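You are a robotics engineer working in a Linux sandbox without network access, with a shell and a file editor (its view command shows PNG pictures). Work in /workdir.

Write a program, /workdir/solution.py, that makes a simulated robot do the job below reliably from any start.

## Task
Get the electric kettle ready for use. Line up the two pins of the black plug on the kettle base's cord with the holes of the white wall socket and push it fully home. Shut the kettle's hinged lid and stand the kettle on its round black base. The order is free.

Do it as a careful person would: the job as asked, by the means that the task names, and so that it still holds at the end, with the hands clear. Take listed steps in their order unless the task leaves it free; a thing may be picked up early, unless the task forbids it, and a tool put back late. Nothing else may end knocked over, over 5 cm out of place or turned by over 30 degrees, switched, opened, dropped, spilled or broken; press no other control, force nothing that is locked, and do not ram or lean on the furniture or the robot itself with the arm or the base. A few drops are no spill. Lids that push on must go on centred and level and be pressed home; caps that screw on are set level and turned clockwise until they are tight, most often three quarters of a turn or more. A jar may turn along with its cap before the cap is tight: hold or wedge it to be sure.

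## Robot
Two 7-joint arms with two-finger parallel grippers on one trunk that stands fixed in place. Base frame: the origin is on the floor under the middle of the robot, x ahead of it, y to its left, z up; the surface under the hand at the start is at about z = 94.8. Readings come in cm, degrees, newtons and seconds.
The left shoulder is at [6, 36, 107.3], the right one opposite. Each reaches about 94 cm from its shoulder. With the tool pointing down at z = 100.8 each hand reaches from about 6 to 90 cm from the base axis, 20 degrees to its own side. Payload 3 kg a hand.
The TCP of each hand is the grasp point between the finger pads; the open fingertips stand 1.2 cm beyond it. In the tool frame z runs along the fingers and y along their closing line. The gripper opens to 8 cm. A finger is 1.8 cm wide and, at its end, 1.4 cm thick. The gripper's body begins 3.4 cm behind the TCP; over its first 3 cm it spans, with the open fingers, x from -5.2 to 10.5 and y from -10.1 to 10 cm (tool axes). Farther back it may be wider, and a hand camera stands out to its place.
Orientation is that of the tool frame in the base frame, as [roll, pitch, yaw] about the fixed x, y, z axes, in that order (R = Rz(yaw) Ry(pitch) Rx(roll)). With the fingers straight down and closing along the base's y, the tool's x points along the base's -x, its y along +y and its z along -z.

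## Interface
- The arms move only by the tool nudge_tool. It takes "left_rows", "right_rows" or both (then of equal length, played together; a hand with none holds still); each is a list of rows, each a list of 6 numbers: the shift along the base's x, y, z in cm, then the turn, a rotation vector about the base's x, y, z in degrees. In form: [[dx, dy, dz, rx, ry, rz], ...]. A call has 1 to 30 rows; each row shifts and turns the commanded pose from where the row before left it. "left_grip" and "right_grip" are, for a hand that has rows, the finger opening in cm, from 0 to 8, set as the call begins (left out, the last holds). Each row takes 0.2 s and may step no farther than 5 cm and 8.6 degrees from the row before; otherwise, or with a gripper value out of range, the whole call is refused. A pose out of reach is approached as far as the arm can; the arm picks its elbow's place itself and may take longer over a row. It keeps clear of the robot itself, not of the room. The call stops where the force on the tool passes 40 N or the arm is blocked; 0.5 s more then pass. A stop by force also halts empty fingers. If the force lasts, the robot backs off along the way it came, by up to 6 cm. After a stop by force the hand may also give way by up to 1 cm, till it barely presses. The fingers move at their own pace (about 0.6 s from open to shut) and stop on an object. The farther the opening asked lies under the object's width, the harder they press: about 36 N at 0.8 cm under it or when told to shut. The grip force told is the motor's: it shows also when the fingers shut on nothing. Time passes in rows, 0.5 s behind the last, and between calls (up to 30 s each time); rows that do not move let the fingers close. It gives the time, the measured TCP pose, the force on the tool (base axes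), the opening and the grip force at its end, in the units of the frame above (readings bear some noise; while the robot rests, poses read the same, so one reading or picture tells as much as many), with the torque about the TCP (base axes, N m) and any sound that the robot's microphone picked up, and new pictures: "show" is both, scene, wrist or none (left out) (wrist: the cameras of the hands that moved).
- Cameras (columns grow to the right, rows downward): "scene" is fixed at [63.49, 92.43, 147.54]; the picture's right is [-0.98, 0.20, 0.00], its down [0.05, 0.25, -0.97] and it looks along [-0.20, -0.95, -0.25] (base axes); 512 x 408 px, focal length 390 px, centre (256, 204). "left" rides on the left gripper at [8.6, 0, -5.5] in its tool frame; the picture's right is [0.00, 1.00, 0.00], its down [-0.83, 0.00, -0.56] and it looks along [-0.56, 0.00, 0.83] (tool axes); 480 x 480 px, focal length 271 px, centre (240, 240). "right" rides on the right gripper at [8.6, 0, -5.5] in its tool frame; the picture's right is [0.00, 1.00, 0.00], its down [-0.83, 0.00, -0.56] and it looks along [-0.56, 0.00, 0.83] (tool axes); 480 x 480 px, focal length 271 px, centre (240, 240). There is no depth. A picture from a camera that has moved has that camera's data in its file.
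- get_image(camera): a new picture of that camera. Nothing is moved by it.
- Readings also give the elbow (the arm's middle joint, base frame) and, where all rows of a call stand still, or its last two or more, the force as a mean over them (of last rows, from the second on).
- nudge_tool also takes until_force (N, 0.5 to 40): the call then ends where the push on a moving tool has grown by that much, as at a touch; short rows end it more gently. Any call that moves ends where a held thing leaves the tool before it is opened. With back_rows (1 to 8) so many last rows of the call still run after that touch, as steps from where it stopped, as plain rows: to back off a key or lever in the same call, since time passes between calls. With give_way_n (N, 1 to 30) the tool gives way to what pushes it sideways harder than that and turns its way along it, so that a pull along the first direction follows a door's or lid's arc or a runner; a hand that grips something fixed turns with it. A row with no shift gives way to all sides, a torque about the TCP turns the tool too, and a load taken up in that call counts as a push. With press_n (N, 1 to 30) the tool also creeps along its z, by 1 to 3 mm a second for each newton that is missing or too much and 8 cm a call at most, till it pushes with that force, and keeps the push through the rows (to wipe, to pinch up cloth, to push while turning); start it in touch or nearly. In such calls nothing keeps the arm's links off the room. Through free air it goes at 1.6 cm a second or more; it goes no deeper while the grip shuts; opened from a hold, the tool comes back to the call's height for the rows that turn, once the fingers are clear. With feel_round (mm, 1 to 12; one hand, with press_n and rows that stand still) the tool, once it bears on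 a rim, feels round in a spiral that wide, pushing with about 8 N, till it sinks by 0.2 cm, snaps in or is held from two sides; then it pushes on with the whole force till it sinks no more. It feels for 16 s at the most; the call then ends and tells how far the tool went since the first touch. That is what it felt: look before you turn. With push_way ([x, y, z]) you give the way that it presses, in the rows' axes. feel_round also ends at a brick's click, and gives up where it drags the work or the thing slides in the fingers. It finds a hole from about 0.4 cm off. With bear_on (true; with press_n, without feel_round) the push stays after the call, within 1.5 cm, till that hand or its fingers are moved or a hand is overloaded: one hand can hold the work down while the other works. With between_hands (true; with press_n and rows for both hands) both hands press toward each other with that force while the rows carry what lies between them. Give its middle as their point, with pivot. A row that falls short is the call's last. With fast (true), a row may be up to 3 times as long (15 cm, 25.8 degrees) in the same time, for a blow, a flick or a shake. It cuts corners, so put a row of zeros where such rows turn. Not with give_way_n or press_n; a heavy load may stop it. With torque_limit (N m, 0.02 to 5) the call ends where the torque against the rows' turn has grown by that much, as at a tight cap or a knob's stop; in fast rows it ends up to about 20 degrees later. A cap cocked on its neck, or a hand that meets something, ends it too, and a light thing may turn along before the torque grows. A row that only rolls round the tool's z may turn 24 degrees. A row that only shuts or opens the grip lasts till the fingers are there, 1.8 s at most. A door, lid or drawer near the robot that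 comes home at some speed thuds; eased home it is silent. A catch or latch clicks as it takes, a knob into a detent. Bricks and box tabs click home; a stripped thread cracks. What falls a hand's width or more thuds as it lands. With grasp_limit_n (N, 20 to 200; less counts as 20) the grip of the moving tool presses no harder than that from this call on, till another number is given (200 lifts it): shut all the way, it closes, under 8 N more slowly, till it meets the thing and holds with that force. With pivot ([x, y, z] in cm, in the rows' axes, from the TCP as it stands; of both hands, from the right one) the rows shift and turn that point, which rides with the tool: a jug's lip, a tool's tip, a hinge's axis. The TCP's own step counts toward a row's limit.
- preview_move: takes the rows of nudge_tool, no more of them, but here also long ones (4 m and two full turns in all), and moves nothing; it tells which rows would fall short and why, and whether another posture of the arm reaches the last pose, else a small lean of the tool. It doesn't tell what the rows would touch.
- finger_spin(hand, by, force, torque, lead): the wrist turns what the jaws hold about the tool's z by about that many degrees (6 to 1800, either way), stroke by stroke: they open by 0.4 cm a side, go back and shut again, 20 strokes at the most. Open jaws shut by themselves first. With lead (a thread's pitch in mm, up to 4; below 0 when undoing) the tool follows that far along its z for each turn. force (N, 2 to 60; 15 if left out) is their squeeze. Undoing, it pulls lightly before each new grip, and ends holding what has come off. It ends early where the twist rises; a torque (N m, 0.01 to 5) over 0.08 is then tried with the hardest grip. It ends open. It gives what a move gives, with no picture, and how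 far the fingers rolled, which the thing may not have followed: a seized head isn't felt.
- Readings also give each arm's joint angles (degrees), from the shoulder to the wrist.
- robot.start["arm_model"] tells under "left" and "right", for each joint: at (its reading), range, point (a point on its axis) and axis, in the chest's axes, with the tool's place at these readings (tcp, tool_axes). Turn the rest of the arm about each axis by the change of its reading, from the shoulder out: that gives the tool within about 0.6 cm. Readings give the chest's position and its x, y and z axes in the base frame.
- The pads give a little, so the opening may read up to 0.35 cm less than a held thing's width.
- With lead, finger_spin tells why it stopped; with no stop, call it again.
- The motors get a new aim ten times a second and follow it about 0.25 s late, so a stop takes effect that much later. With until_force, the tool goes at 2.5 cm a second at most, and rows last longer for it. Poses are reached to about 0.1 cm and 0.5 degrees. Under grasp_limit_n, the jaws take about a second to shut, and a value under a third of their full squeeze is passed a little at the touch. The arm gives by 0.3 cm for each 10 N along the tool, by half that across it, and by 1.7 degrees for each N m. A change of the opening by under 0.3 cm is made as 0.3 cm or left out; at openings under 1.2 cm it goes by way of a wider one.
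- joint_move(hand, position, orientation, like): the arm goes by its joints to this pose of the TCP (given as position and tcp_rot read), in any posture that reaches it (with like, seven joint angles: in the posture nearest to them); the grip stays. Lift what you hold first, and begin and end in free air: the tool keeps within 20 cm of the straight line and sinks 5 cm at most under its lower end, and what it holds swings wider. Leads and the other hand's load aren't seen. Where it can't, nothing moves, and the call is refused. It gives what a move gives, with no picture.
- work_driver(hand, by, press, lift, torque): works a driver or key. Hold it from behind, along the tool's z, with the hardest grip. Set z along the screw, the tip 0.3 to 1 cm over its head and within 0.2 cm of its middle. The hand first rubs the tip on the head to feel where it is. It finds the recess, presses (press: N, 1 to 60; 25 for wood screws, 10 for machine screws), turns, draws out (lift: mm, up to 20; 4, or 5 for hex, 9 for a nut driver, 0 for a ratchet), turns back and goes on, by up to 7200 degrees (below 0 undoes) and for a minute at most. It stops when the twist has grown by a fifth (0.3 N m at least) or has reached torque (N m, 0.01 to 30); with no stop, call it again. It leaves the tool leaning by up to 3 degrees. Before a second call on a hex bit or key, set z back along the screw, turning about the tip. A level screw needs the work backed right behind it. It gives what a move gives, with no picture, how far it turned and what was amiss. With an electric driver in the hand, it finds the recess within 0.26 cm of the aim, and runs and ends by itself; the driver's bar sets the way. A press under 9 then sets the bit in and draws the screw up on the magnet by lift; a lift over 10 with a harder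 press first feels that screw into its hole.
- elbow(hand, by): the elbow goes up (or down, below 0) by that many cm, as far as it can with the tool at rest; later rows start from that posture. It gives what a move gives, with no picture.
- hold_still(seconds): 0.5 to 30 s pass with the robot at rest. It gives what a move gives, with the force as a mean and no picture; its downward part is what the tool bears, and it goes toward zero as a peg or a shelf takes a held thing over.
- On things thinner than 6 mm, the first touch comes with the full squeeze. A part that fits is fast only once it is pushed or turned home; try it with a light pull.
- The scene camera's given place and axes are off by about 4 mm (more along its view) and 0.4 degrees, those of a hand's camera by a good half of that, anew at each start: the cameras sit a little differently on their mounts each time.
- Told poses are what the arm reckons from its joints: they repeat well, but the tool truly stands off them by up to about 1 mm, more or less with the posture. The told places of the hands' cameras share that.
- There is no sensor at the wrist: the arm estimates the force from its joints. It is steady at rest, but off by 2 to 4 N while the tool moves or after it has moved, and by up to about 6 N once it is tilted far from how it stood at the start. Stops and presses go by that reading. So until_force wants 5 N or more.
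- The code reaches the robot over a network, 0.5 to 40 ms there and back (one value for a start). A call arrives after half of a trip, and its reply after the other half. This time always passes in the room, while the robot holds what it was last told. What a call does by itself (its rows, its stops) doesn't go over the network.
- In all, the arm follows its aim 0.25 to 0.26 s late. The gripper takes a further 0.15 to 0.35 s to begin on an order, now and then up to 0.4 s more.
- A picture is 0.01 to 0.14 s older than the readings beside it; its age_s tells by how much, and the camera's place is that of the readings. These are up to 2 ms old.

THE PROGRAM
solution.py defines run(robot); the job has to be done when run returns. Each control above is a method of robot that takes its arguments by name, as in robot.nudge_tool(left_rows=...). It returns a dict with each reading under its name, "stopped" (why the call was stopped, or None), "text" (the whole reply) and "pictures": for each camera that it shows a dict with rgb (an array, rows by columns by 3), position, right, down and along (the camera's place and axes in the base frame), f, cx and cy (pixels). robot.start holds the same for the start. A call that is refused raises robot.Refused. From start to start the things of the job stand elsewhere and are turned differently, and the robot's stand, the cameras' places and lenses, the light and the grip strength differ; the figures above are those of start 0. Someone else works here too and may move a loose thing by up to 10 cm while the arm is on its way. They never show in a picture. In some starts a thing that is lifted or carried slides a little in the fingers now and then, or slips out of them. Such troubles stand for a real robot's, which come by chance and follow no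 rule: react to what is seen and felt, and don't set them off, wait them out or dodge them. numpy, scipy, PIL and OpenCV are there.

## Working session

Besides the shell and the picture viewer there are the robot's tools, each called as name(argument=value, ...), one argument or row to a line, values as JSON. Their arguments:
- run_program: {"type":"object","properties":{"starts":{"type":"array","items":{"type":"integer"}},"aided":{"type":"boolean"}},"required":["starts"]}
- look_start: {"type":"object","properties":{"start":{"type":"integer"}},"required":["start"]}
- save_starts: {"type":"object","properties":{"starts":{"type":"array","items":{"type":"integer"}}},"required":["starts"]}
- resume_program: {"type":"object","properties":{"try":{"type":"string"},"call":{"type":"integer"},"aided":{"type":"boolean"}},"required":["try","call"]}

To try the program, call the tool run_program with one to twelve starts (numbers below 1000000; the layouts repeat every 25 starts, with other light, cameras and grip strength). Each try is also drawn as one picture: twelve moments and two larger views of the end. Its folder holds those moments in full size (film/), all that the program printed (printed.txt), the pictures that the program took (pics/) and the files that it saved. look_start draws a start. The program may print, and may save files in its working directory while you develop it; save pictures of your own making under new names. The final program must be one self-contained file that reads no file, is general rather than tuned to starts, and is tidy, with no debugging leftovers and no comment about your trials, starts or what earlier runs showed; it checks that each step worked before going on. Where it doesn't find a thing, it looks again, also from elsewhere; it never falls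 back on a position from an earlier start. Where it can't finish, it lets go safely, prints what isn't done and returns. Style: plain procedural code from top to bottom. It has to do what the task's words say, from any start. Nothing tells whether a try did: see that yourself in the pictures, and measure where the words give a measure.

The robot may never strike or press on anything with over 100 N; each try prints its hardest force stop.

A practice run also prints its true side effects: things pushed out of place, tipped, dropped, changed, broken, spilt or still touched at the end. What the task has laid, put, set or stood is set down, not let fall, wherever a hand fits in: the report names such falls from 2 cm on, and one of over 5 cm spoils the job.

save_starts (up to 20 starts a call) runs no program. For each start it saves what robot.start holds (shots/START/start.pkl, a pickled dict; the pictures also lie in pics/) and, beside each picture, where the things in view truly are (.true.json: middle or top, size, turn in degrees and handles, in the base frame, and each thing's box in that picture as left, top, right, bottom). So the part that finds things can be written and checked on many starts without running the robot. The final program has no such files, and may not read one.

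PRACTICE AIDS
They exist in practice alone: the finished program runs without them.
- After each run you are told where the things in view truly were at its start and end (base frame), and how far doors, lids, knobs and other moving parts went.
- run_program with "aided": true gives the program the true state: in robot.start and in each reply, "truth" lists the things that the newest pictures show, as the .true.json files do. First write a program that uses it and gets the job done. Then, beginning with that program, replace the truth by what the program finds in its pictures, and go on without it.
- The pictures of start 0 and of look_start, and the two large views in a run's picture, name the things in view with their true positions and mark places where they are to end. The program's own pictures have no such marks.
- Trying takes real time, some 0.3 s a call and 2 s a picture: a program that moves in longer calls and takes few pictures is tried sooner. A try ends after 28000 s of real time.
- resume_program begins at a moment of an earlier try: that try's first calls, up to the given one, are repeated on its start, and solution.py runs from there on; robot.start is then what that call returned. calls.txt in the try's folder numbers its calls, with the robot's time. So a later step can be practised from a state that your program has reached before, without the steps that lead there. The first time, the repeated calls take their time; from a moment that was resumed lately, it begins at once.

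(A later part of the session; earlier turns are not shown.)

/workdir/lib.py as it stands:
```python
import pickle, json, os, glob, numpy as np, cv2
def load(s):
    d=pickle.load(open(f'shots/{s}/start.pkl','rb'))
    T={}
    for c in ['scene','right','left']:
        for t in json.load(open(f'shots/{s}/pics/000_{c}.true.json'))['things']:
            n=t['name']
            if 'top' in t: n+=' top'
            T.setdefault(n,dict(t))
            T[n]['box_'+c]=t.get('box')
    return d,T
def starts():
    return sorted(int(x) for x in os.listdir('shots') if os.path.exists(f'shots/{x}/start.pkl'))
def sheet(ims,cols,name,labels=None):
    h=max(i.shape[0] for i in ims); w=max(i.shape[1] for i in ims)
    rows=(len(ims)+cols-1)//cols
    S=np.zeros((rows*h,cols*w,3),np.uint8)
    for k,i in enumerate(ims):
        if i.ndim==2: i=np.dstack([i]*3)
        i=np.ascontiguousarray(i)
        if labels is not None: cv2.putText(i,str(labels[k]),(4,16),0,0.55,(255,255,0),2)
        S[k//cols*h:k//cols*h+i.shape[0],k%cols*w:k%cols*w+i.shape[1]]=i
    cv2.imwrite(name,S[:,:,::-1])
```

View /workdir/v/a.png

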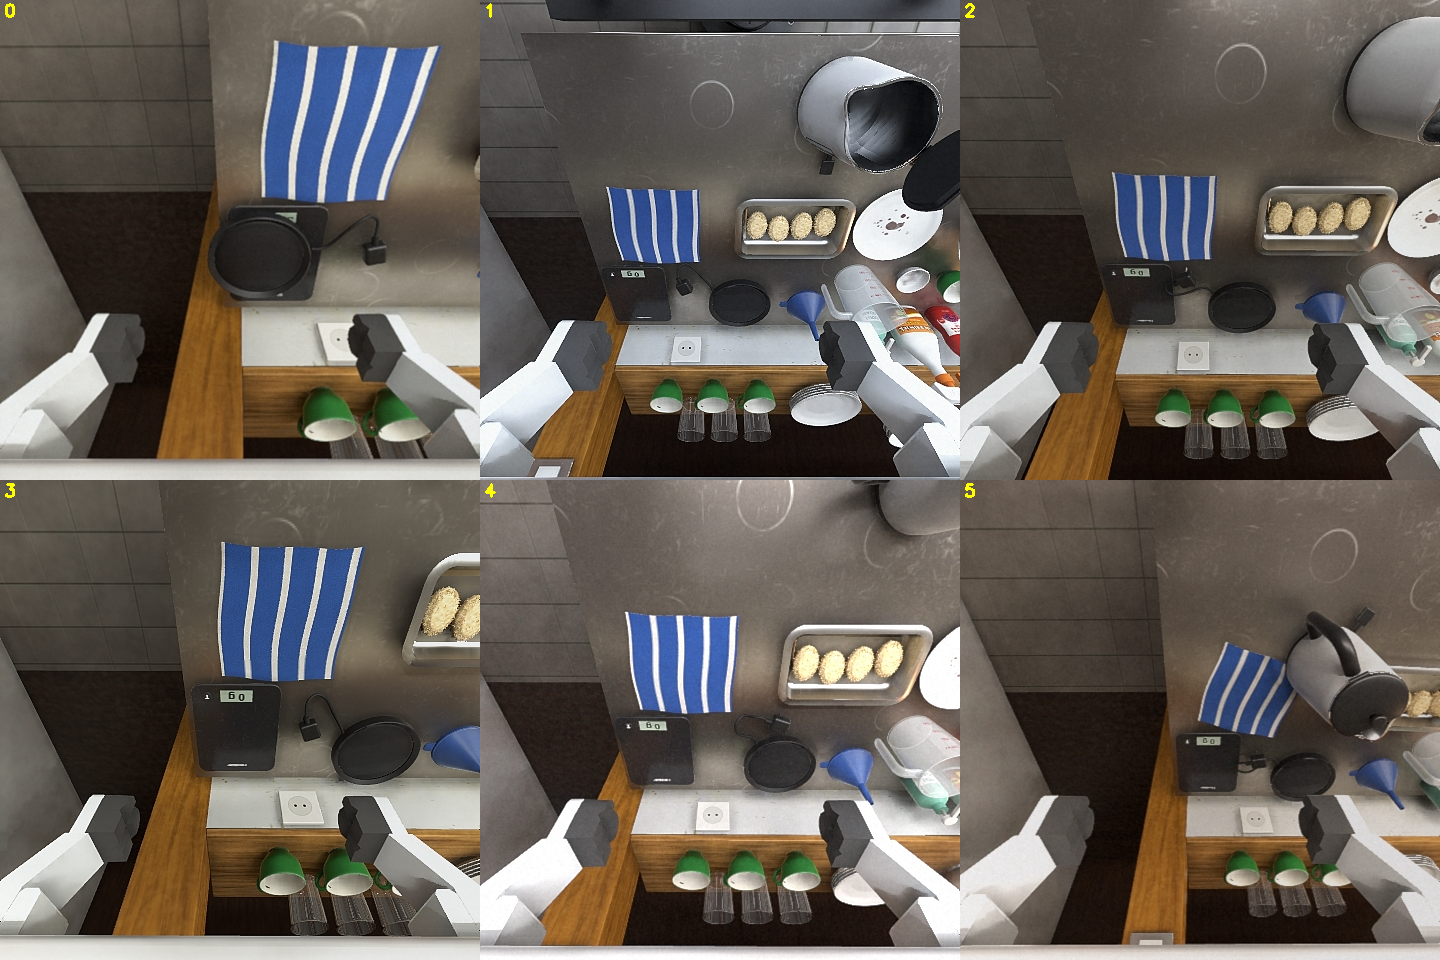

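View /workdir/v/b.png

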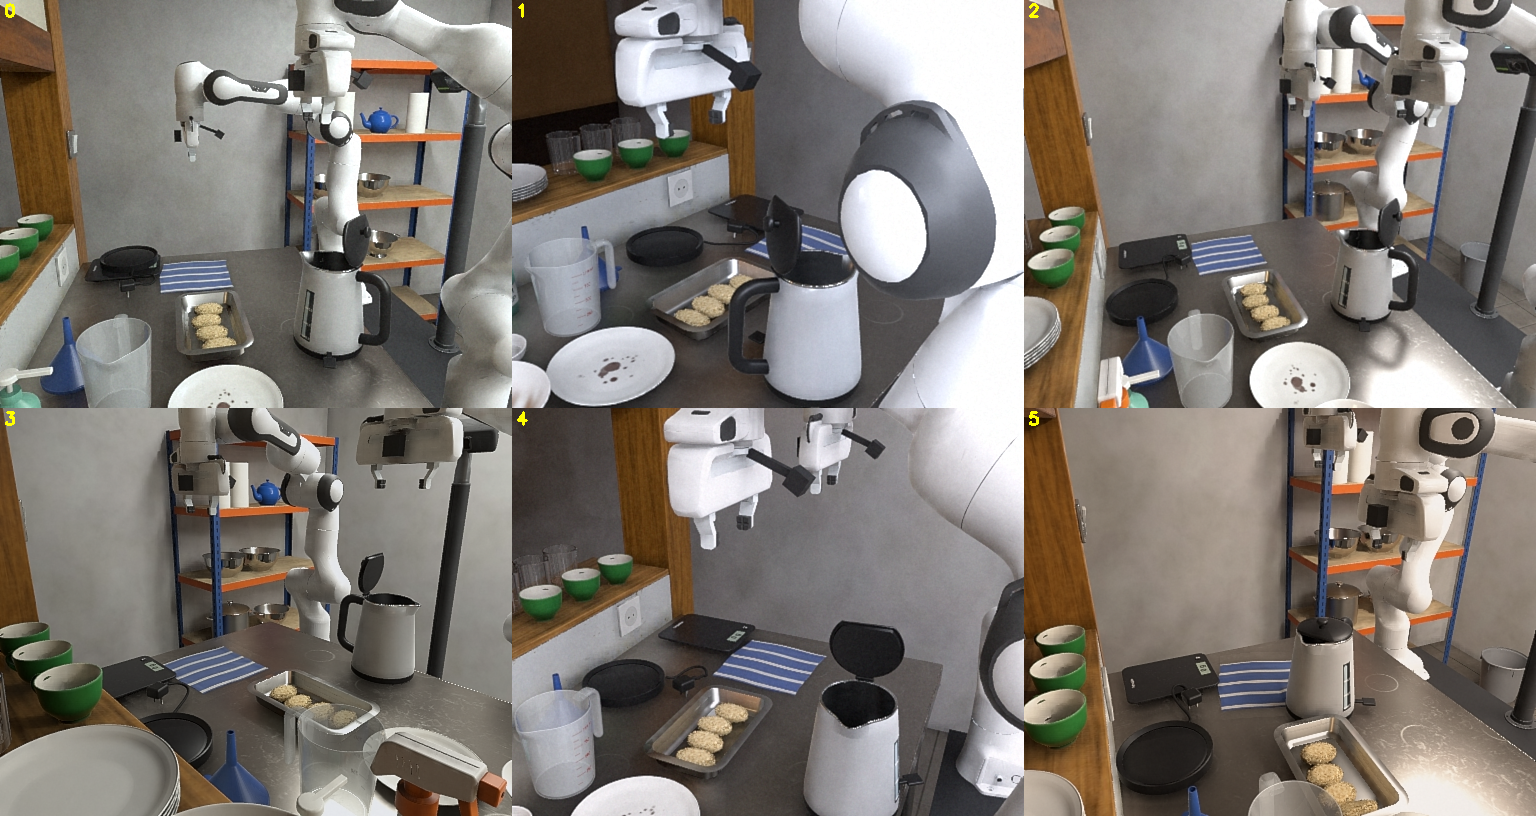

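```bash
cd /workdir; cat >> lib.py <<'E'
def proj(p,X):
    X=np.asarray(X,float)-p['position']
    z=X@p['along']
    return np.stack([p['cx']+p['f']*(X@p['right'])/z,p['cy']+p['f']*(X@p['down'])/z],-1)
def rect(p,z,x0,x1,y0,y1,res):
    xs=np.arange(x0,x1,res); ys=np.arange(y0,y1,res)
    X,Y=np.meshgrid(xs,ys,indexing='ij')
    uv=proj(p,np.stack([X,Y,np.full_like(X,z)],-1)).astype(np.float32)-0.5
    return cv2.remap(p['rgb'],uv[...,0],uv[...,1],cv2.INTER_CUBIC)
def gam(im,g=0.6):
    return (255*(im/255.)**g).astype(np.uint8)
E
python3 -c "
from lib import *
ss=[s for s in starts() if s<25]
sheet([gam(rect(load(s)[0]['pictures']['right'],96,55,102,-45,15,0.2)) for s in ss],5,'v/a.png',ss)
for s in ss:
    d,T=load(s); print(s,T['kettle base top']['top'],T['kettle base top']['yaw'],T['kettle plug']['centre'],T['kettle plug']['yaw'],T['kettle plug']['tilt'],T['wall socket']['centre'],T['kettle']['centre'],T['kettle']['yaw'])
"
```

```text
0 [78.8, -33.0, 98.3] 56.0 [77.6, -12.7, 96.9] -76.0 3 [95.2, -16.5, 103.6] [28.8, 21.0, 104.6] 129.0
1 [83.8, -5.9, 96.5] -169.0 [75.2, -21.3, 96.9] -63.0 7 [95.2, -21.5, 103.6] [32.5, 13.3, 104.6] 58.0
2 [89.9, -13.6, 96.5] -169.0 [77.5, -27.9, 96.9] 29.0 8 [100.2, -26.5, 103.6] [34.9, 9.2, 104.6] 123.0
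3 [85.9, -4.9, 96.5] -169.0 [78.3, -20.5, 96.9] -68.0 1 [95.2, -21.5, 103.6] [27.2, 1.1, 104.6] -84.0
4 [84.4, -4.6, 96.5] 178.0 [70.0, -6.6, 96.9] -18.0 3 [95.2, -21.5, 103.6] [28.1, 7.0, 104.6] -83.0
5 [85.9, -2.6, 96.5] -169.0 [77.4, -16.7, 96.9] 13.0 1 [95.2, -16.5, 103.6] [47.7, -7.2, 104.6] -149.0
6 [78.0, -5.2, 96.5] -90.0 [76.6, -21.6, 96.9] 90.0 1 [95.2, -21.5, 103.6] [28.8, 3.3, 104.6] 65.0
7 [78.0, -5.2, 96.5] -90.0 [78.2, -21.2, 96.9] 80.0 1 [95.2, -21.5, 103.6] [38.0, -3.5, 104.6] 93.0
8 [78.0, -5.2, 96.5] -90.0 [80.5, -20.9, 96.9] -103.0 9 [95.2, -21.5, 103.6] [31.6, 11.2, 104.6] 131.0
9 [85.9, -1.9, 96.5] -169.0 [76.9, -16.8, 96.8] -43.0 20 [95.2, -16.5, 103.6] [34.7, 15.9, 104.6] 101.0
10 [78.0, -5.2, 96.5] -90.0 [81.5, -22.5, 96.9] 143.0 1 [95.2, -21.5, 103.6] [29.6, -3.0, 104.6] -152.0
11 [85.6, -6.3, 96.5] -168.0 [78.4, -21.3, 96.8] -33.0 20 [95.2, -21.5, 103.6] [26.3, -19.2, 104.6] -93.0
12 [78.0, -5.2, 96.5] -90.0 [81.0, -19.5, 96.9] -171.0 1 [95.2, -21.5, 103.6] [29.3, 13.9, 104.6] -38.0
13 [84.7, -7.4, 96.5] 146.0 [63.2, -12.7, 96.9] 120.0 0 [95.2, -21.5, 103.6] [30.5, 10.2, 104.6] -20.0
14 [78.0, -10.2, 96.5] -90.0 [80.3, -23.8, 96.9] -63.0 1 [95.2, -26.5, 103.6] [28.1, 3.8, 104.6] -74.0
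15 [82.7, -5.8, 96.5] -169.0 [74.6, -22.3, 96.9] -86.0 0 [95.2, -21.5, 103.6] [32.1, 6.8, 104.6] 93.0
16 [81.5, 4.3, 96.5] -95.0 [79.2, -11.6, 96.9] 87.0 2 [95.2, -11.5, 103.6] [32.1, 1.4, 104.6] 3.0
17 [78.0, -5.2, 96.5] -90.0 [79.4, -22.3, 96.9] 174.0 0 [95.2, -21.5, 103.6] [31.7, -15.5, 104.6] -162.0
18 [78.0, -5.2, 96.5] -90.0 [80.0, -20.9, 96.9] -171.0 1 [95.2, -21.5, 103.6] [33.7, 6.8, 104.6] -96.0
19 [85.1, -10.6, 96.5] -94.0 [78.0, -28.1, 96.8] 43.0 58 [100.2, -26.5, 103.6] [36.0, 10.3, 104.6] 115.0
20 [83.3, -17.0, 96.5] -169.0 [71.7, -30.9, 96.9] 12.0 6 [95.2, -31.5, 103.6] [32.5, 8.1, 104.6] 58.0
22 [78.0, -0.2, 96.5] -90.0 [81.0, -13.6, 96.9] -108.0 5 [95.2, -16.5, 103.6] [31.3, -10.3, 104.6] -105.0
23 [78.0, -0.2, 96.5] -90.0 [76.5, -16.1, 96.9] -179.0 0 [95.2, -16.5, 103.6] [30.6, 14.6, 104.6] -17.0
24 [83.7, -4.8, 96.5] 94.0 [68.3, -0.6, 96.9] -19.0 1 [95.2, -21.5, 103.6] [32.1, -4.3, 104.6] 119.0
```

View /workdir/v/a.png

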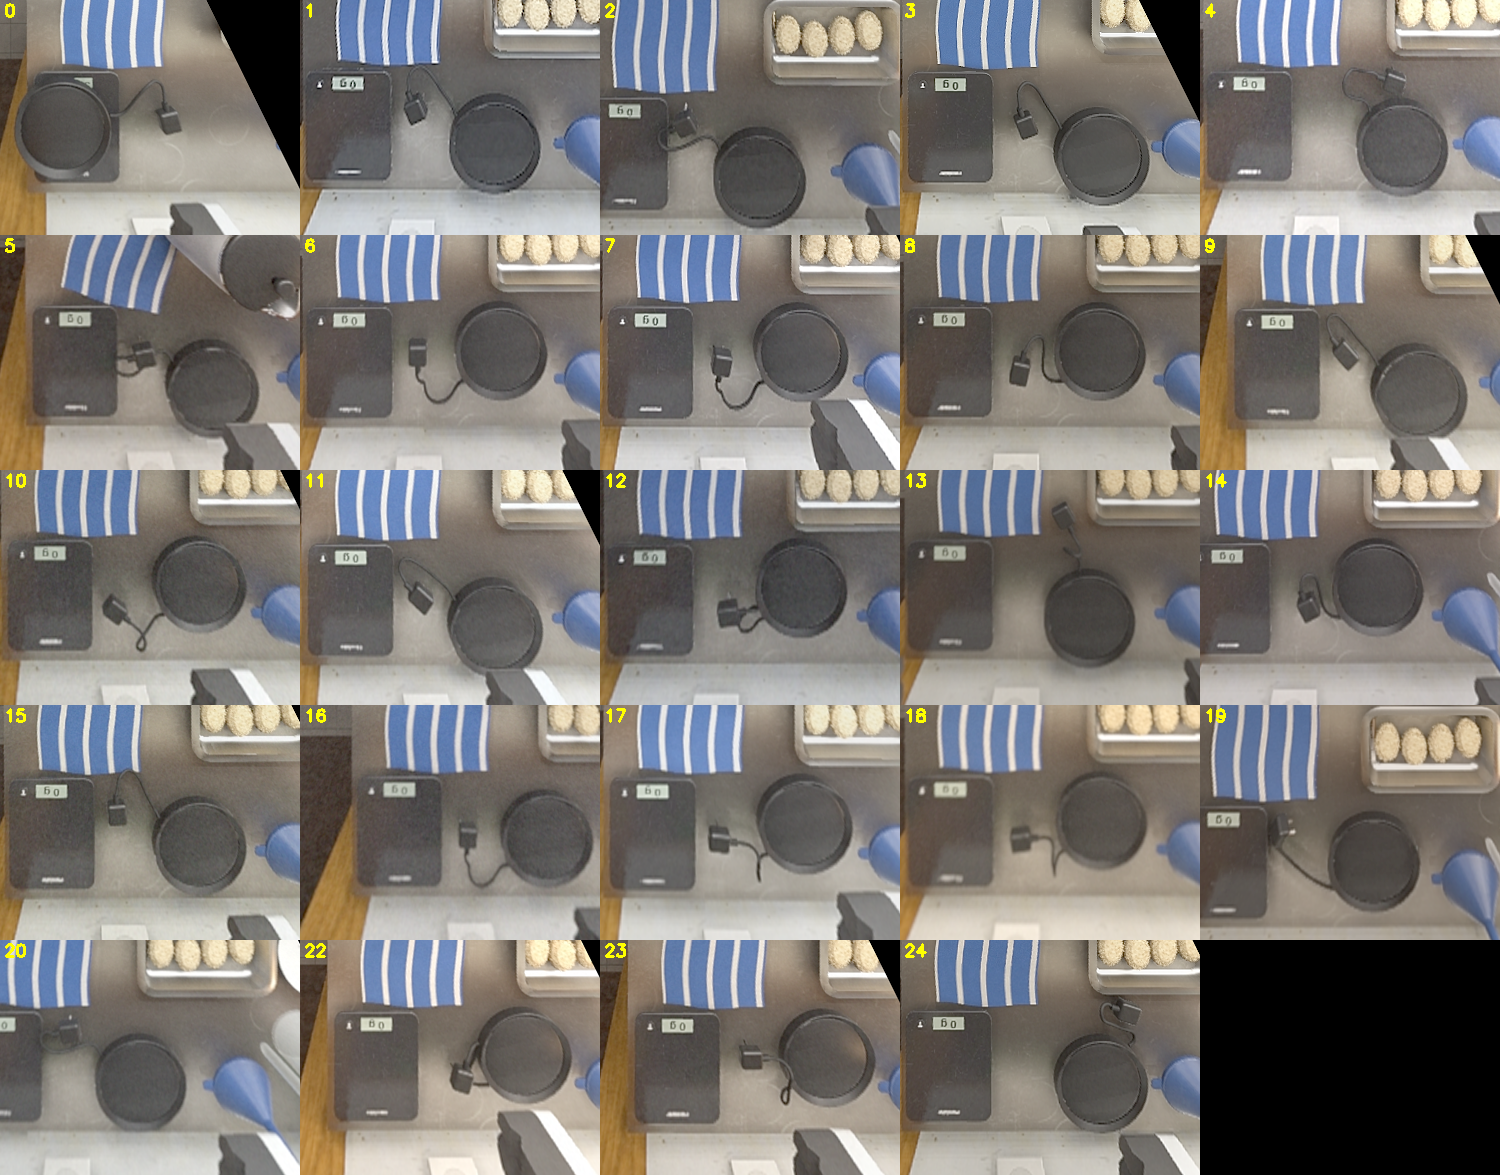

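```bash
cd /workdir; cat > common.py <<'E'
import numpy as np, cv2, pickle, time
from scipy.spatial.transform import Rotation as Rot
S={}
def unit(v):
    v=np.asarray(v,float); return v/np.linalg.norm(v)
def keep(r):
    S['r']=r; return r
def pose(h):
    r=S['r']; return np.array(r[h+'_position'],float),Rot.from_euler('xyz',r[h+'_tcp_rot'],degrees=True).as_matrix()
def frame(z,x):
    z=unit(z); x=np.asarray(x,float); x=unit(x-z*(x@z)); return np.stack([x,np.cross(z,x),z],1)
def move(robot,h,p,R=None,step=4.,turn=8.,grip=None,**kw):
    p0,R0=pose(h)
    if R is None: R=R0
    d=np.asarray(p,float)-p0; w=Rot.from_matrix(R@R0.T).as_rotvec(degrees=True)
    n=max(1,int(np.ceil(max(np.linalg.norm(d)/step,np.linalg.norm(w)/turn))))
    row=[float(v) for v in np.r_[d,w]/n]
    while n>0:
        k=min(n,30); n-=k
        a={h+'_rows':[row]*k}
        if grip is not None: a[h+'_grip']=grip
        r=keep(robot.nudge_tool(**a,**kw))
        if r['stopped']: print('STOP',r['stopped']); break
    p1,R1=pose(h)
    print('move',h,np.round(p,1),'err',np.round(p1-p,2),np.round(np.degrees(Rot.from_matrix(R@R1.T).magnitude()),1),'F',r[h+'_force'],'q',r[h+'_joint angles'],'t',r['clock'])
    return r
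CAMP=np.array([8.6,0,-5.5]); CAMR=np.array([[0,1,0],[-.8277,0,-.5612],[-.5612,0,.8277]]).T
def campose(eye,target,down):
    a=unit(np.asarray(target,float)-eye); d=np.asarray(down,float); d=unit(d-a*(d@a)); r=np.cross(d,a)
    R=np.stack([r,d,a],1)@CAMR.T
    return np.asarray(eye,float)-R@CAMP,R
def truth(r,name,key='centre'):
    for t in r['truth']['things'] if isinstance(r['truth'],dict) else r['truth']:
        if t['name']==name and key in t: return t
E
cat common.py > solution.py; cat >> solution.py <<'E'
def run(robot):
    keep(robot.start)
    print(robot.start['truth'])
    P=np.array(truth(robot.start,'kettle plug')['centre'])
    K=np.array(truth(robot.start,'kettle')['centre'])
    W=np.array(truth(robot.start,'wall socket')['centre'])
    D=frame([0,0,-1],[-1,0,0])
    t=time.time()
    move(robot,'right',P+[0,0,18],D); r=robot.get_image(camera='right'); print(r.keys(),r['text'])
    move(robot,'right',P+[0,0,7],D); robot.get_image(camera='right')
    move(robot,'right',P+[-5,0,9],frame([.5,0,-1],[-1,0,0])); robot.get_image(camera='right')
    move(robot,'right',W+[-15,0,5],frame([1,0,-1],[-1,0,0])); robot.get_image(camera='right')
    move(robot,'right',W+[-7,0,2],frame([1,0,-.8],[-1,0,0])); robot.get_image(camera='right');robot.get_image(camera='scene')
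    print(S['r']['text'])
    move(robot,'right',[60,-25,125],D)
    move(robot,'right',[80,-5,115],D); robot.get_image(camera='right')
    move(robot,'right',[45,-30,130],D)
    move(robot,'left',[K[0]-6,K[1],138],D); robot.get_image(camera='left')
    move(robot,'left',[K[0]+8,K[1],138],D); robot.get_image(camera='left')
    move(robot,'left',[40,40,138],D); robot.get_image(camera='left')
    move(robot,'right',*campose(K+[0,-32,12],K+[0,0,4],[0,0,1])); robot.get_image(camera='right');robot.get_image(camera='scene')
    print(time.time()-t)
E
```

```text
(no output)
```

run_program(
  starts=[16],
  aided=true,
)

```text
start 16: the program ran to its end; ended at 25 s after 24 calls; force stops 0; side effects: none; picture: runs/003_start16/film.png
truly, at the start (base frame, cm): kettle plug middle [79.2, -11.6, 96.9], turned 87.0 degrees; wall socket middle [95.2, -11.5, 103.6], turned -90.0 degrees; kettle lid middle [34.3, 1.6, 120.4], turned to 81.8 degrees (shut 0.0, open 82.0); kettle middle [32.1, 1.4, 104.6], turned 3.0 degrees; kettle base top [81.5, 4.3, 96.5], turned -95.0 degrees
truly, at the end (base frame, cm): kettle plug middle [79.2, -11.6, 96.9], turned 87.0 degrees; wall socket middle [95.2, -11.5, 103.6], turned -90.0 degrees; kettle lid middle [34.3, 1.6, 120.4], turned to 81.8 degrees (shut 0.0, open 82.0); kettle middle [32.1, 1.4, 104.6], turned 3.0 degrees; kettle base top [81.5, 4.3, 96.5], turned -95.0 degrees; kettle switch middle [35.1, -8.1, 97.0], turned to 0.0 degrees (shut 0.0, open 14.0); dish cloth middle [58.2, -17.2, 94.9], its own corners [[47.8, -6.4, 95.1], [47.2, -27.0, 94.9], [68.1, -27.7, 94.9], [68.6, -7.0, 94.9]], 100% lying open; breaded croquette middle [56.5, 7.0, 96.2]
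truly, parts that move: kettle lid turns from 0 (shut) to 82 (open) degrees: 81.8 at the start, 81.8 to 81.8 on the way, 81.8 at the end; kitchen scale tare button slides from 0 (shut) to 2 (open) mm: -0 at the start, -0 to -0 on the way, -0 at the end; light switch rocker turns from -7 (shut) to 7 (open) degrees: 7 at the start, 7 to 7 on the way, 7 at the end; kettle switch turns from 0 (shut) to 14 (open) degrees: 0 at the start, 0 to 0 on the way, 0 at the end
], 'handles': [[41.5, 1.9, 106.1]]}, {'name': 'kettle base', 'top': [81.5, 4.3, 96.5], 'size': [2.0, 2.0], 'yaw': -95.0}]
move right [ 79.2 -11.6 114.9] err [-3.14 -0.59  2.16] 0.0 F [-0.2, 0.4, -1.8] q [16.2, 51.2, 9.2, 25.4, -7.4, 103.6, 20.2] t 3.1
dict_keys(['stopped', 'text', 'taken', 'truth', 'pictures']) taken
move right [ 79.2 -11.6 103.9] err [-0.03 -0.07  0.05] 0.0 F [-0.2, 1.9, -0.9] q [15.8, 48.7, 5.1, 49.6, -3.9, 81.9, 19.8] t 4.5
move right [ 74.2 -11.6 105.9] err [0.01 0.08 0.01] 0.1 F [-0.8, 1.0, -1.6] q [20.3, 20.5, 0.5, 100.9, -16.4, 34.6, 32.1] t 5.9
move right [ 80.2 -11.5 108.6] err [0.06 0.01 0.02] 0.1 F [-1.2, -0.9, -1.9] q [26.1, 26.2, -9.6, 95.9, -31.7, 17.7, 45.9] t 7.2
move right [ 88.2 -11.5 105.6] err [-0.11  0.09  0.05] 0.3 F [-1.2, -0.2, -1.2] q [24.0, 42.4, -11.4, 77.2, -31.0, 14.0, 46.2] t 8.3
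clock: 8.3
left_position: [37.58, 16.54, 142.88]
left_tcp_rot: [180.0, -0.1, 179.9]
left_force: [-2.2, 2.4, -0.5]
left_torque: [-0.12, -0.17, -0.08]
left_grip_width: 8.01
left_grip_force: 0.1
left_joint angles: [20.6, -20.0, 7.4, 84.6, 2.8, 115.3, 28.6]
left_elbow: [2.7, 36.11, 139.8]
right_position: [88.09, -11.41, 105.65]
right_tcp_rot: [179.9, 51.0, 179.9]
right_force: [-1.2, -0.2, -1.2]
right_torque: [0.06, -0.11, -0.03]
right_grip_width: 8.01
right_grip_force: 0.1
right_joint angles: [24.0, 42.4, -11.4, 77.2, -31.0, 14.0, 46.2]
right_elbow: [31.59, -26.41, 125.18]
right joints allow a turn about the tool's z of: [120.0, -270.0]
chest position: [-0.04, 0.01, 107.29]
chest axes: [[1.0, 0.0, 0.0003], [0.0, 1.0, -0.0002], [-0.0003, 0.0002, 1.0]]
move right [ 60 -25 125] err [ 0.02 -0.12 -0.19] 0.6 F [1.1, 0.7, -2.0] q [8.4, -1.7, 3.0, 94.6, 0.0, 86.5, 11.3] t 10.9
move right [ 80  -5 115] err [-4.97 -4.95  2.35] 0.1 F [0.3, 0.7, -0.6] q [19.2, 50.0, 4.9, 26.9, -3.8, 103.3, 21.5] t 13.2
move right [ 45 -30 130] err [ 0.01  0.01 -0.02] 0.2 F [-0.3, 0.8, -2.3] q [11.0, -27.0, -1.7, 112.1, -0.6, 94.7, 9.6] t 16.2
move left [ 26.1   1.4 138. ] err [-0.1  -0.06  0.03] 0.2 F [0.7, 0.5, 1.6] q [25.4, -22.8, 23.9, 93.2, 9.4, 107.8, 50.5] t 17.7
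move left [ 40.1   1.4 138. ] err [0.02 0.05 0.06] 0.2 F [-1.9, -0.4, 0.6] q [21.5, -5.1, 21.8, 77.3, 2.1, 107.5, 43.7] t 19.1
move left [ 40  40 138] err [ 0.01 -0.07 -0.1 ] 0.7 F [-0.9, 0.6, 0.7] q [11.2, -30.8, -10.9, 101.8, -5.3, 108.1, 0.3] t 21.6
move right [ 32.1 -20.5 118.2] err [-0.06  0.05  0.02] 0.1 F [0.0, 1.2, -2.9] q [42.1, -64.4, -24.7, 158.3, 16.1, 64.1, -67.9] t 24.8
41.83274006843567
```

```bash
cd /workdir; ls runs/003_start16 runs/003_start16/pics; cat runs/003_start16/calls.txt | cut -c1-200 | head -5; cat >> lib.py <<'E'
def pics(run):
    out=[]
    for f in sorted(glob.glob(run+'/pics/*.png')):
        p=json.load(open(f[:-4]+'.json')) if os.path.exists(f[:-4]+'.json') else {}
        for k in ['position','right','down','along']:
            if k in p: p[k]=np.array(p[k])
        p['rgb']=cv2.imread(f)[:,:,::-1].copy(); p['name']=os.path.basename(f)[:-4]; out.append(p)
    return out
E
python3 -c "
from lib import *
P=[p for p in pics('runs/003_start16') if not p['name'].startswith('000')]
sheet([gam(p['rgb'],.75) for p in P],4,'v/a.png',[p['name'] for p in P])"
```

```text
runs/003_start16:
calls.txt
film
film.png
pics
printed.txt
solution.py

runs/003_start16/pics:
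000_left.json
000_left.png
000_right.json
000_right.png
000_scene.json
000_scene.png
002_right.json
002_right.png
004_right.json
004_right.png
007_right.json
007_right.png
009_right.json
009_right.png
011_right.json
011_right.png
012_scene.json
012_scene.png
015_right.json
015_right.png
019_left.json
019_left.png
021_left.json
021_left.png
024_left.json
024_left.png
026_right.json
026_right.png
027_scene.json
027_scene.png
1 3.1 s nudge_tool
2 3.1 s get_image
3 4.5 s nudge_tool
4 4.6 s get_image
5 5.9 s nudge_tool
```

View /workdir/v/a.png

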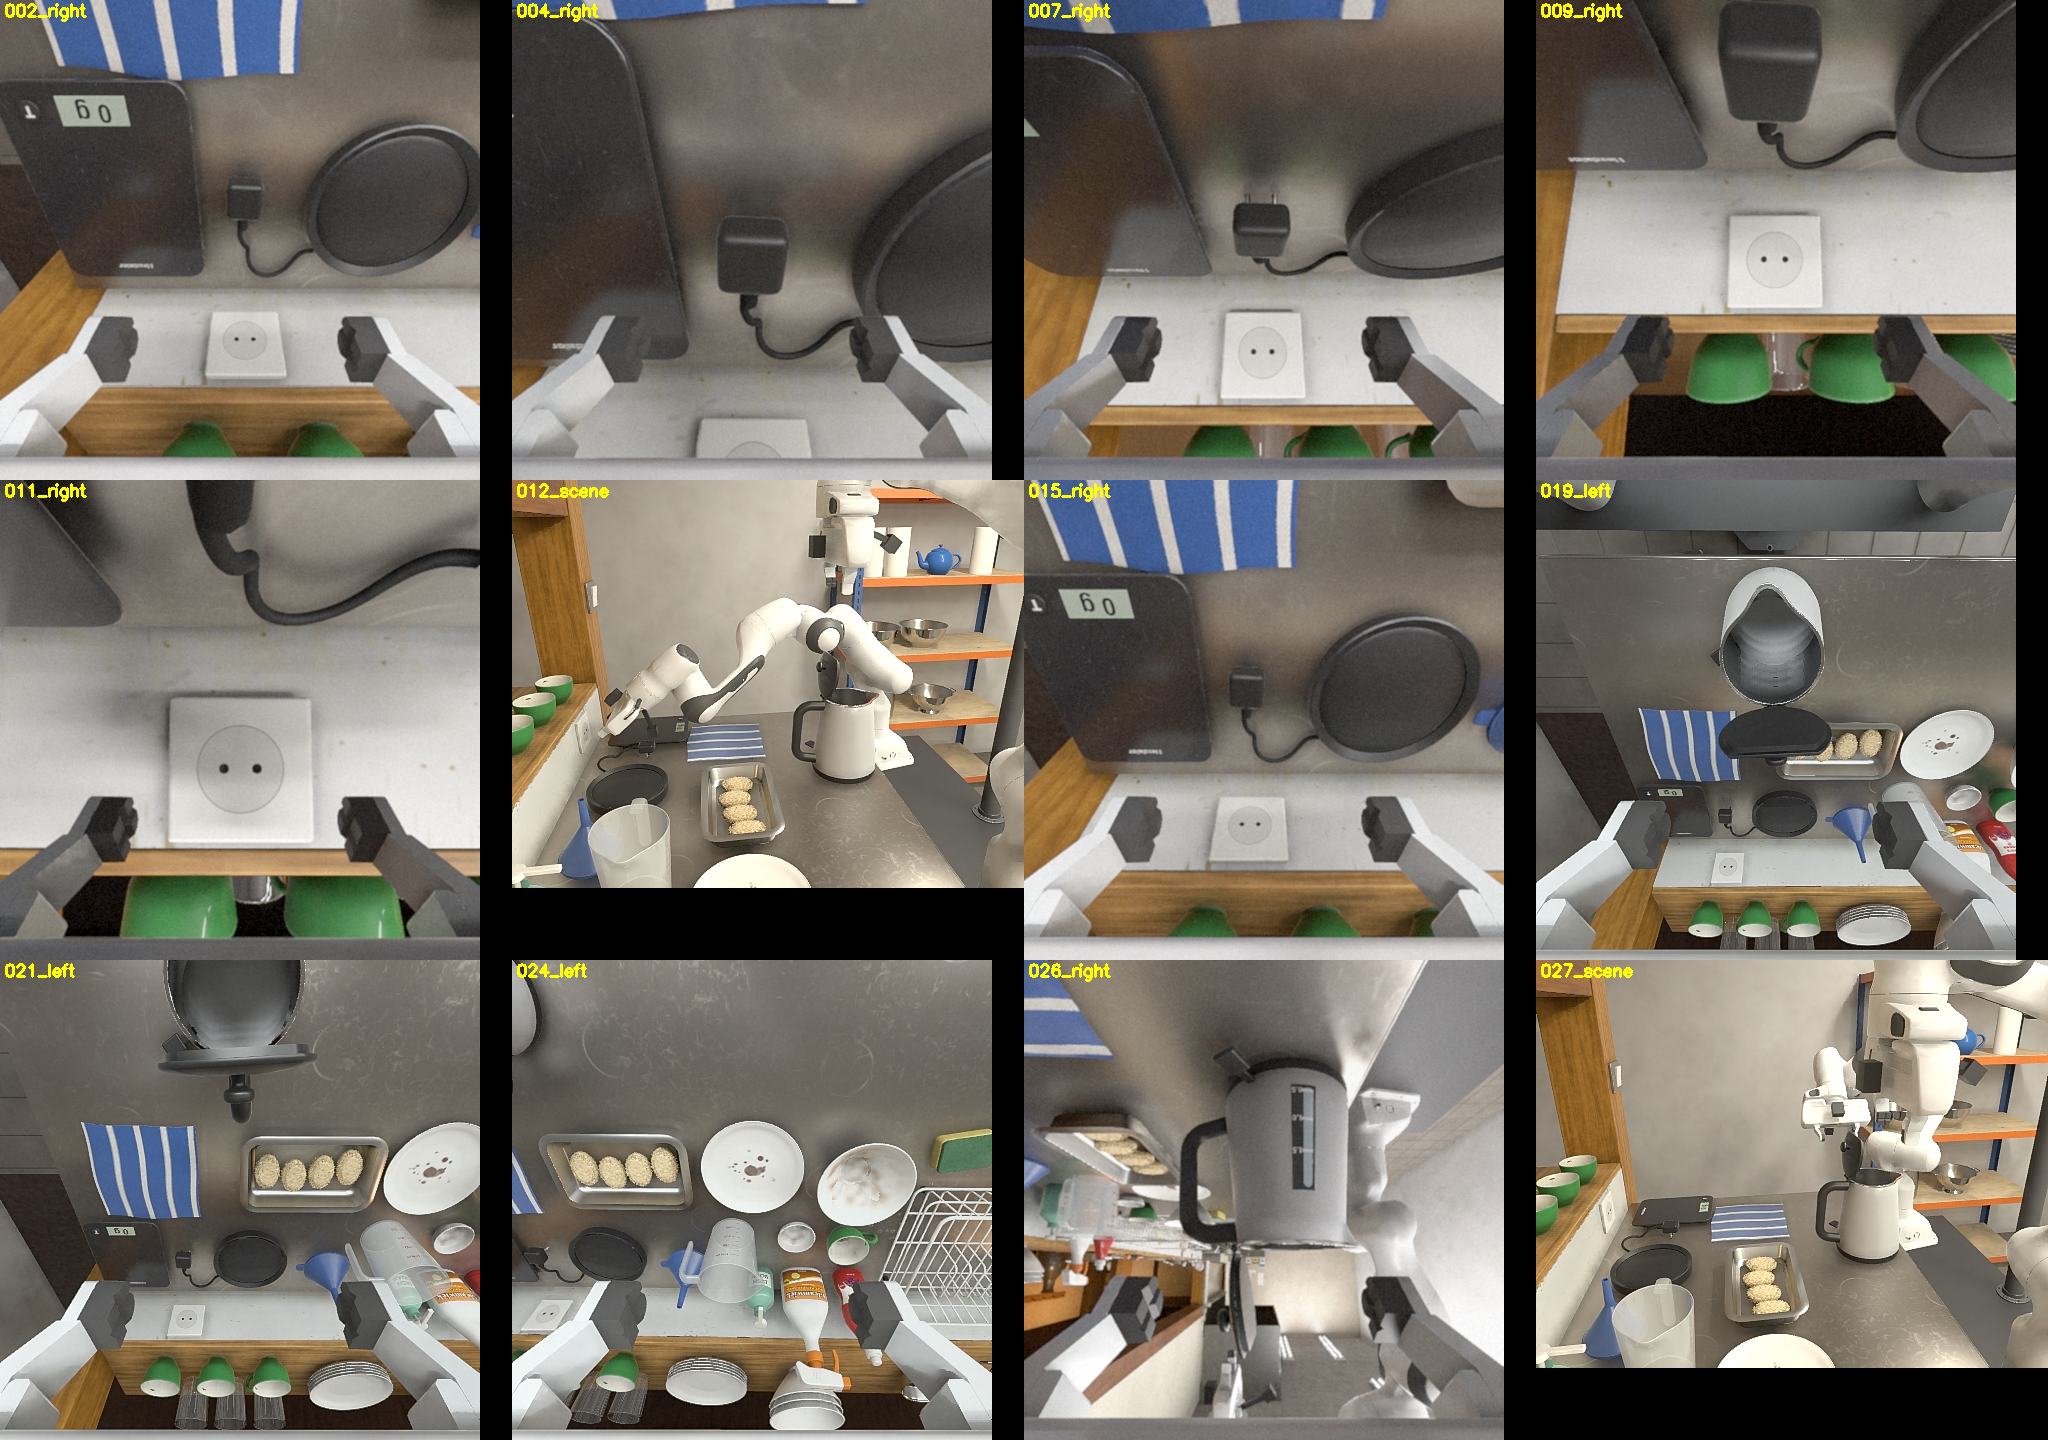

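```bash
cd /workdir; cat >> lib.py <<'E'
def crop(im,u,v,r,size=480,g=0.6):
    M=np.array([[2*r/size,0,u-r+r/size-.5],[0,2*r/size,v-r+r/size-.5]])
    return gam(cv2.warpAffine(im,M,(size,size),flags=cv2.INTER_CUBIC|cv2.WARP_INVERSE_MAP),g)
def ray(p,u,v):
    d=p['along']+p['right']*(u-p['cx'])/p['f']+p['down']*(v-p['cy'])/p['f']; return d/np.linalg.norm(d)
def hit(p,u,v,val,ax=2):
    d=ray(p,u,v); return p['position']+d*(val-p['position'][ax])/d[ax]
E
python3 -c "
from lib import *
P={p['name']:p for p in pics('runs/003_start16')}
sheet([crop(P['004_right']['rgb'],240,275,70),crop(P['007_right']['rgb'],240,230,55),crop(P['026_right']['rgb'],250,250,190)[::-1,::-1],crop(P['012_scene']['rgb'],325,235,75)],4,'v/a.png')"
```

```text
(no output)
```

View /workdir/v/a.png

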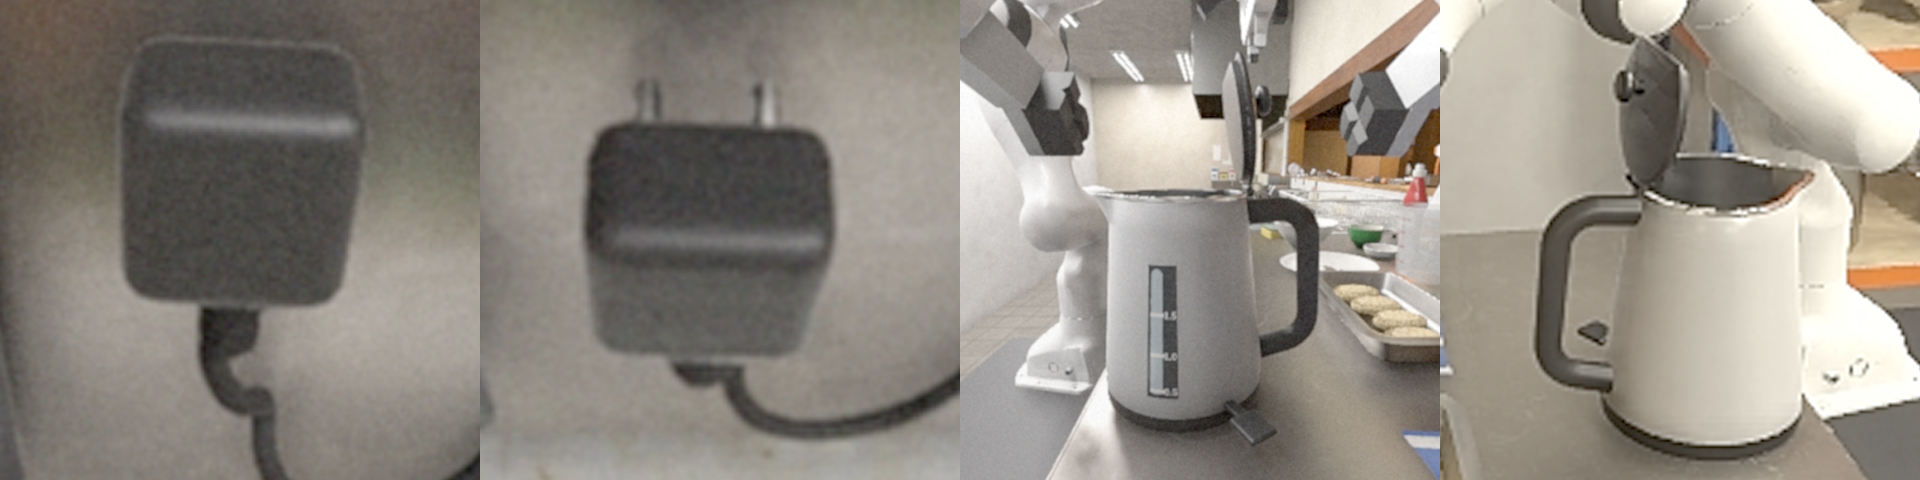

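```bash
cd /workdir; cat >> lib.py <<'E'
def plane(p,o,a,b,ra,rb,res,grid=1.0,g=.7):
    A,B=np.meshgrid(np.arange(*ra,res),np.arange(*rb,res)[::-1])
    uv=proj(p,np.asarray(o)+A[...,None]*np.asarray(a)+B[...,None]*np.asarray(b)).astype(np.float32)-.5
    im=gam(cv2.remap(p['rgb'],uv[...,0],uv[...,1],cv2.INTER_CUBIC),g).copy()
    for x in np.arange(np.ceil(ra[0]/grid)*grid,ra[1],grid):
        for y in np.arange(np.ceil(rb[0]/grid)*grid,rb[1],grid):
            c=(int(round((x-ra[0])/res)),im.shape[0]-1-int(round((y-rb[0])/res)))
            cv2.circle(im,c,2 if x%5==0 and y%5==0 else 1 if x%5==0 or y%5==0 else 0,(255,0,0) if x!=0 and y!=0 else (0,255,0),-1)
    return im
E
python3 -c "
from lib import *
P={p['name']:p for p in pics('runs/003_start16')}
a=np.array([np.cos(np.radians(3.2)),np.sin(np.radians(3.2)),0]); o=np.array([32.1,1.4,94.8])-3.15*a
sheet([plane(P['026_right'],o,a,[0,0,1],(-10,16),(-2,34),.05),plane(P['019_left'],o+[0,0,19.6],a,np.cross([0,0,1],a),(-10,16),(-18,18),.05),plane(P['015_right'],[81.5,4.3,97.1],[0,1,0],[-1,0,0],(-11,11),(-18,18),.05)],3,'v/a.png')
p=P['007_right']
for u,v in [(648,85),(764,87)]:
    print(hit(p,240-55+(u-480)*110/480,230-55+v*110/480,94.8))
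p=P['011_right']
for u,v in [(224,289),(257,289),(170,218),(311,218),(167,361),(314,361)]: print(hit(p,u,v,94.1,0))
p=P['009_right']
for u,v in [(1763.5-1536,259.5),(1785.5-1536,259.5)]: print(hit(p,u,v,94.1,0))
print(hit(P['011_right'],240,147,94.8),hit(P['009_right'],240,170,94.8))
for x in [94,95,96]: print(hit(P['011_right'],240,368,x,0),hit(P['009_right'],240,314,x,0),hit(P['011_right'],240,395,x,0),hit(P['009_right'],240,333,x,0))
"
```

```text
[ 79.20445468 -12.75736066  94.8       ]
[ 79.25282246 -10.88066186  94.8       ]
[ 94.1        -12.40249006 103.93597619]
[ 94.1        -10.51393021 103.9368789 ]
[ 94.1        -15.579407    99.82744106]
[94.1        -7.33460671 99.83633643]
[ 94.1        -15.58148284 107.9245317 ]
[ 94.1         -7.34655916 107.92366029]
[ 94.1        -12.74306447 103.62991205]
[ 94.1        -10.80458467 103.62842965]
[ 95.80187187 -11.48401108  94.8       ] [ 94.91402459 -11.65209492  94.8       ]
[ 94.         -11.48956666 108.265374  ] [ 94.         -11.63672358 108.26798632] [ 94.         -11.49059549 109.70251915] [ 94.         -11.63518525 109.80276738]
[ 95.         -11.49210135 108.63983742] [ 95.         -11.63869421 108.34550577] [ 95.         -11.4931961  110.16904824] [ 95.         -11.637091   109.94501822]
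[ 96.         -11.49463605 109.01430084] [ 96.         -11.64066483 108.42302523] [ 96.         -11.49579671 110.63557734] [ 96.         -11.63899674 110.08726906]
```

View /workdir/v/a.png

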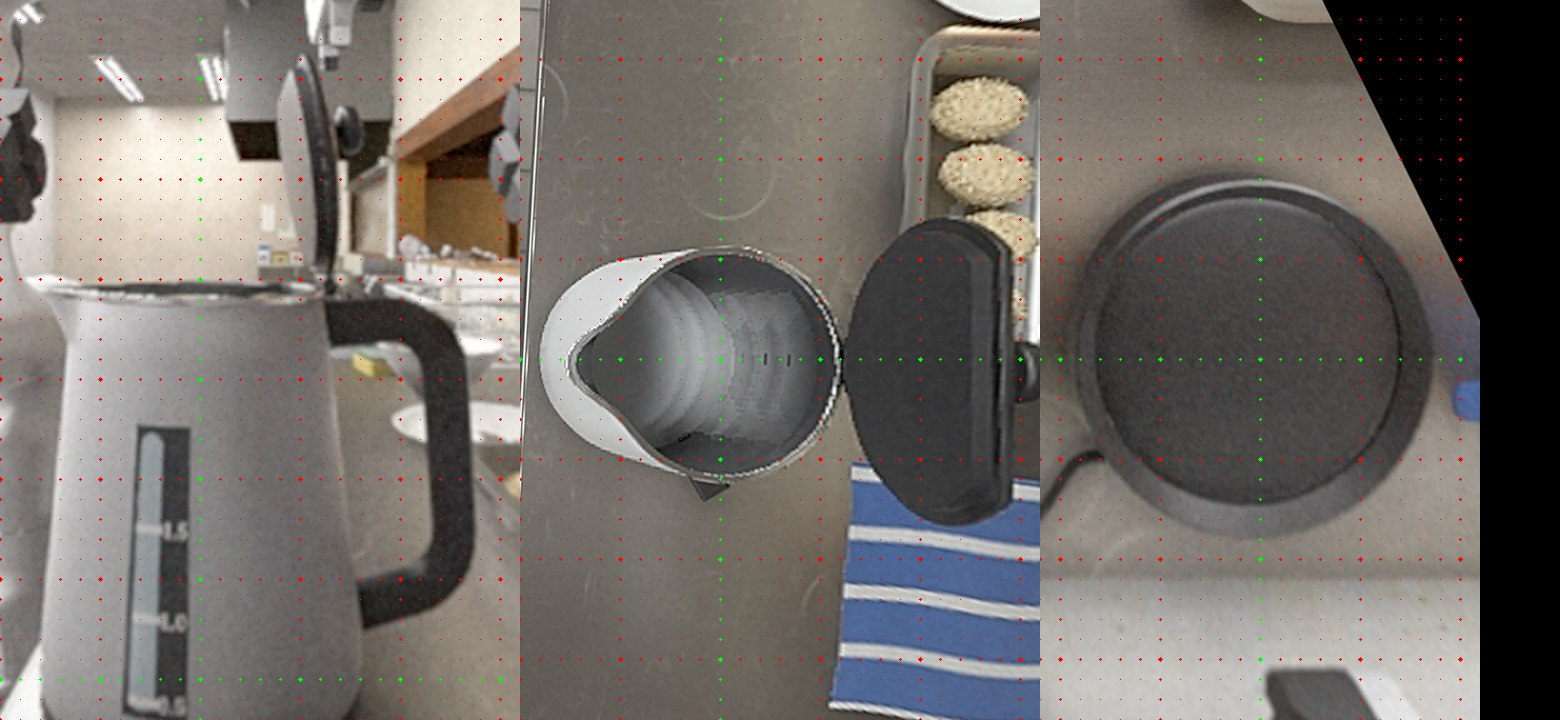

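```bash
cd /workdir; cat >> common.py <<'E'
def still(robot,h,n=2,grip=None,**kw):
    a={h+'_rows':[[0]*6]*n}
    if grip is not None: a[h+'_grip']=grip
    return keep(robot.nudge_tool(**a,**kw))
def tr(robot,cam='scene',names=('kettle','kettle lid')):
    r=robot.get_image(camera=cam)
    for n in names:
        t=truth(r,n)
        if t: print('   T',n,{k:t[k] for k in t if k in('centre','yaw','tilt','now','foot_top_z','corners')})
    return r
def rd(h):
    r=S['r']; print('   R',r[h+'_position'],r[h+'_tcp_rot'],'F',r[h+'_force'],'M',r[h+'_torque'],'w',r[h+'_grip_width'],r[h+'_grip_force'],{k:v for k,v in r.items() if not k.startswith(('left','right','chest')) and k not in('text','truth','pictures')})
E
cat common.py > solution.py; cat >> solution.py <<'E'
def run(robot):
    keep(robot.start); h='right'
    k=truth(robot.start,'kettle'); y=np.radians(k['yaw']); a=np.array([np.cos(y),np.sin(y),0]); Z=np.array([0,0,1.])
    o=np.array(k['centre'])-3.15*a; o[2]=94.8
    move(robot,'left',[35,45,135])
    D=frame(-Z,a)
    move(robot,h,o+12*a+40*Z,D,grip=0)
    move(robot,h,o+10*a+30*Z,D)
    move(robot,h,o+7*a+30.5*Z,D,step=1); tr(robot)
    for r,z in [(5,30.5),(3,30),(1,29),(-1,27.5),(-3,25.5)]:
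        move(robot,h,o+r*a+z*Z,D,step=.5); rd(h); tr(robot)
    move(robot,h,o-3.5*a+21*Z,D,step=.5,until_force=8); rd(h); tr(robot)
    move(robot,h,o-3.5*a+30*Z,D); tr(robot)
    for tilt,r,z in [(0,9,18),(45,11.7,17.2),(75,12.5,14.5)]:
        t=np.radians(tilt); R=frame(-Z*np.cos(t)-a*np.sin(t),a-Z)
        p=o+r*a+z*Z
        move(robot,h,p-6*R[:,2],R,grip=6)
        move(robot,h,p,R,step=1.5); still(robot,h,3); rd(h)
        still(robot,h,5,grip=0); rd(h)
        move(robot,h,p+4*Z,R,step=.5); still(robot,h,5); rd(h); tr(robot); robot.get_image(camera=h)
        still(robot,h,20); rd(h); tr(robot)
        move(robot,h,p,R,step=.5); rd(h)
        still(robot,h,4,grip=6)
        move(robot,h,p-6*R[:,2],R)
        k=truth(tr(robot),'kettle'); y=np.radians(k['yaw']); a=np.array([np.cos(y),np.sin(y),0]); o=np.array(k['centre'])-3.15*a; o[2]=94.8
E
```

```text
(no output)
```

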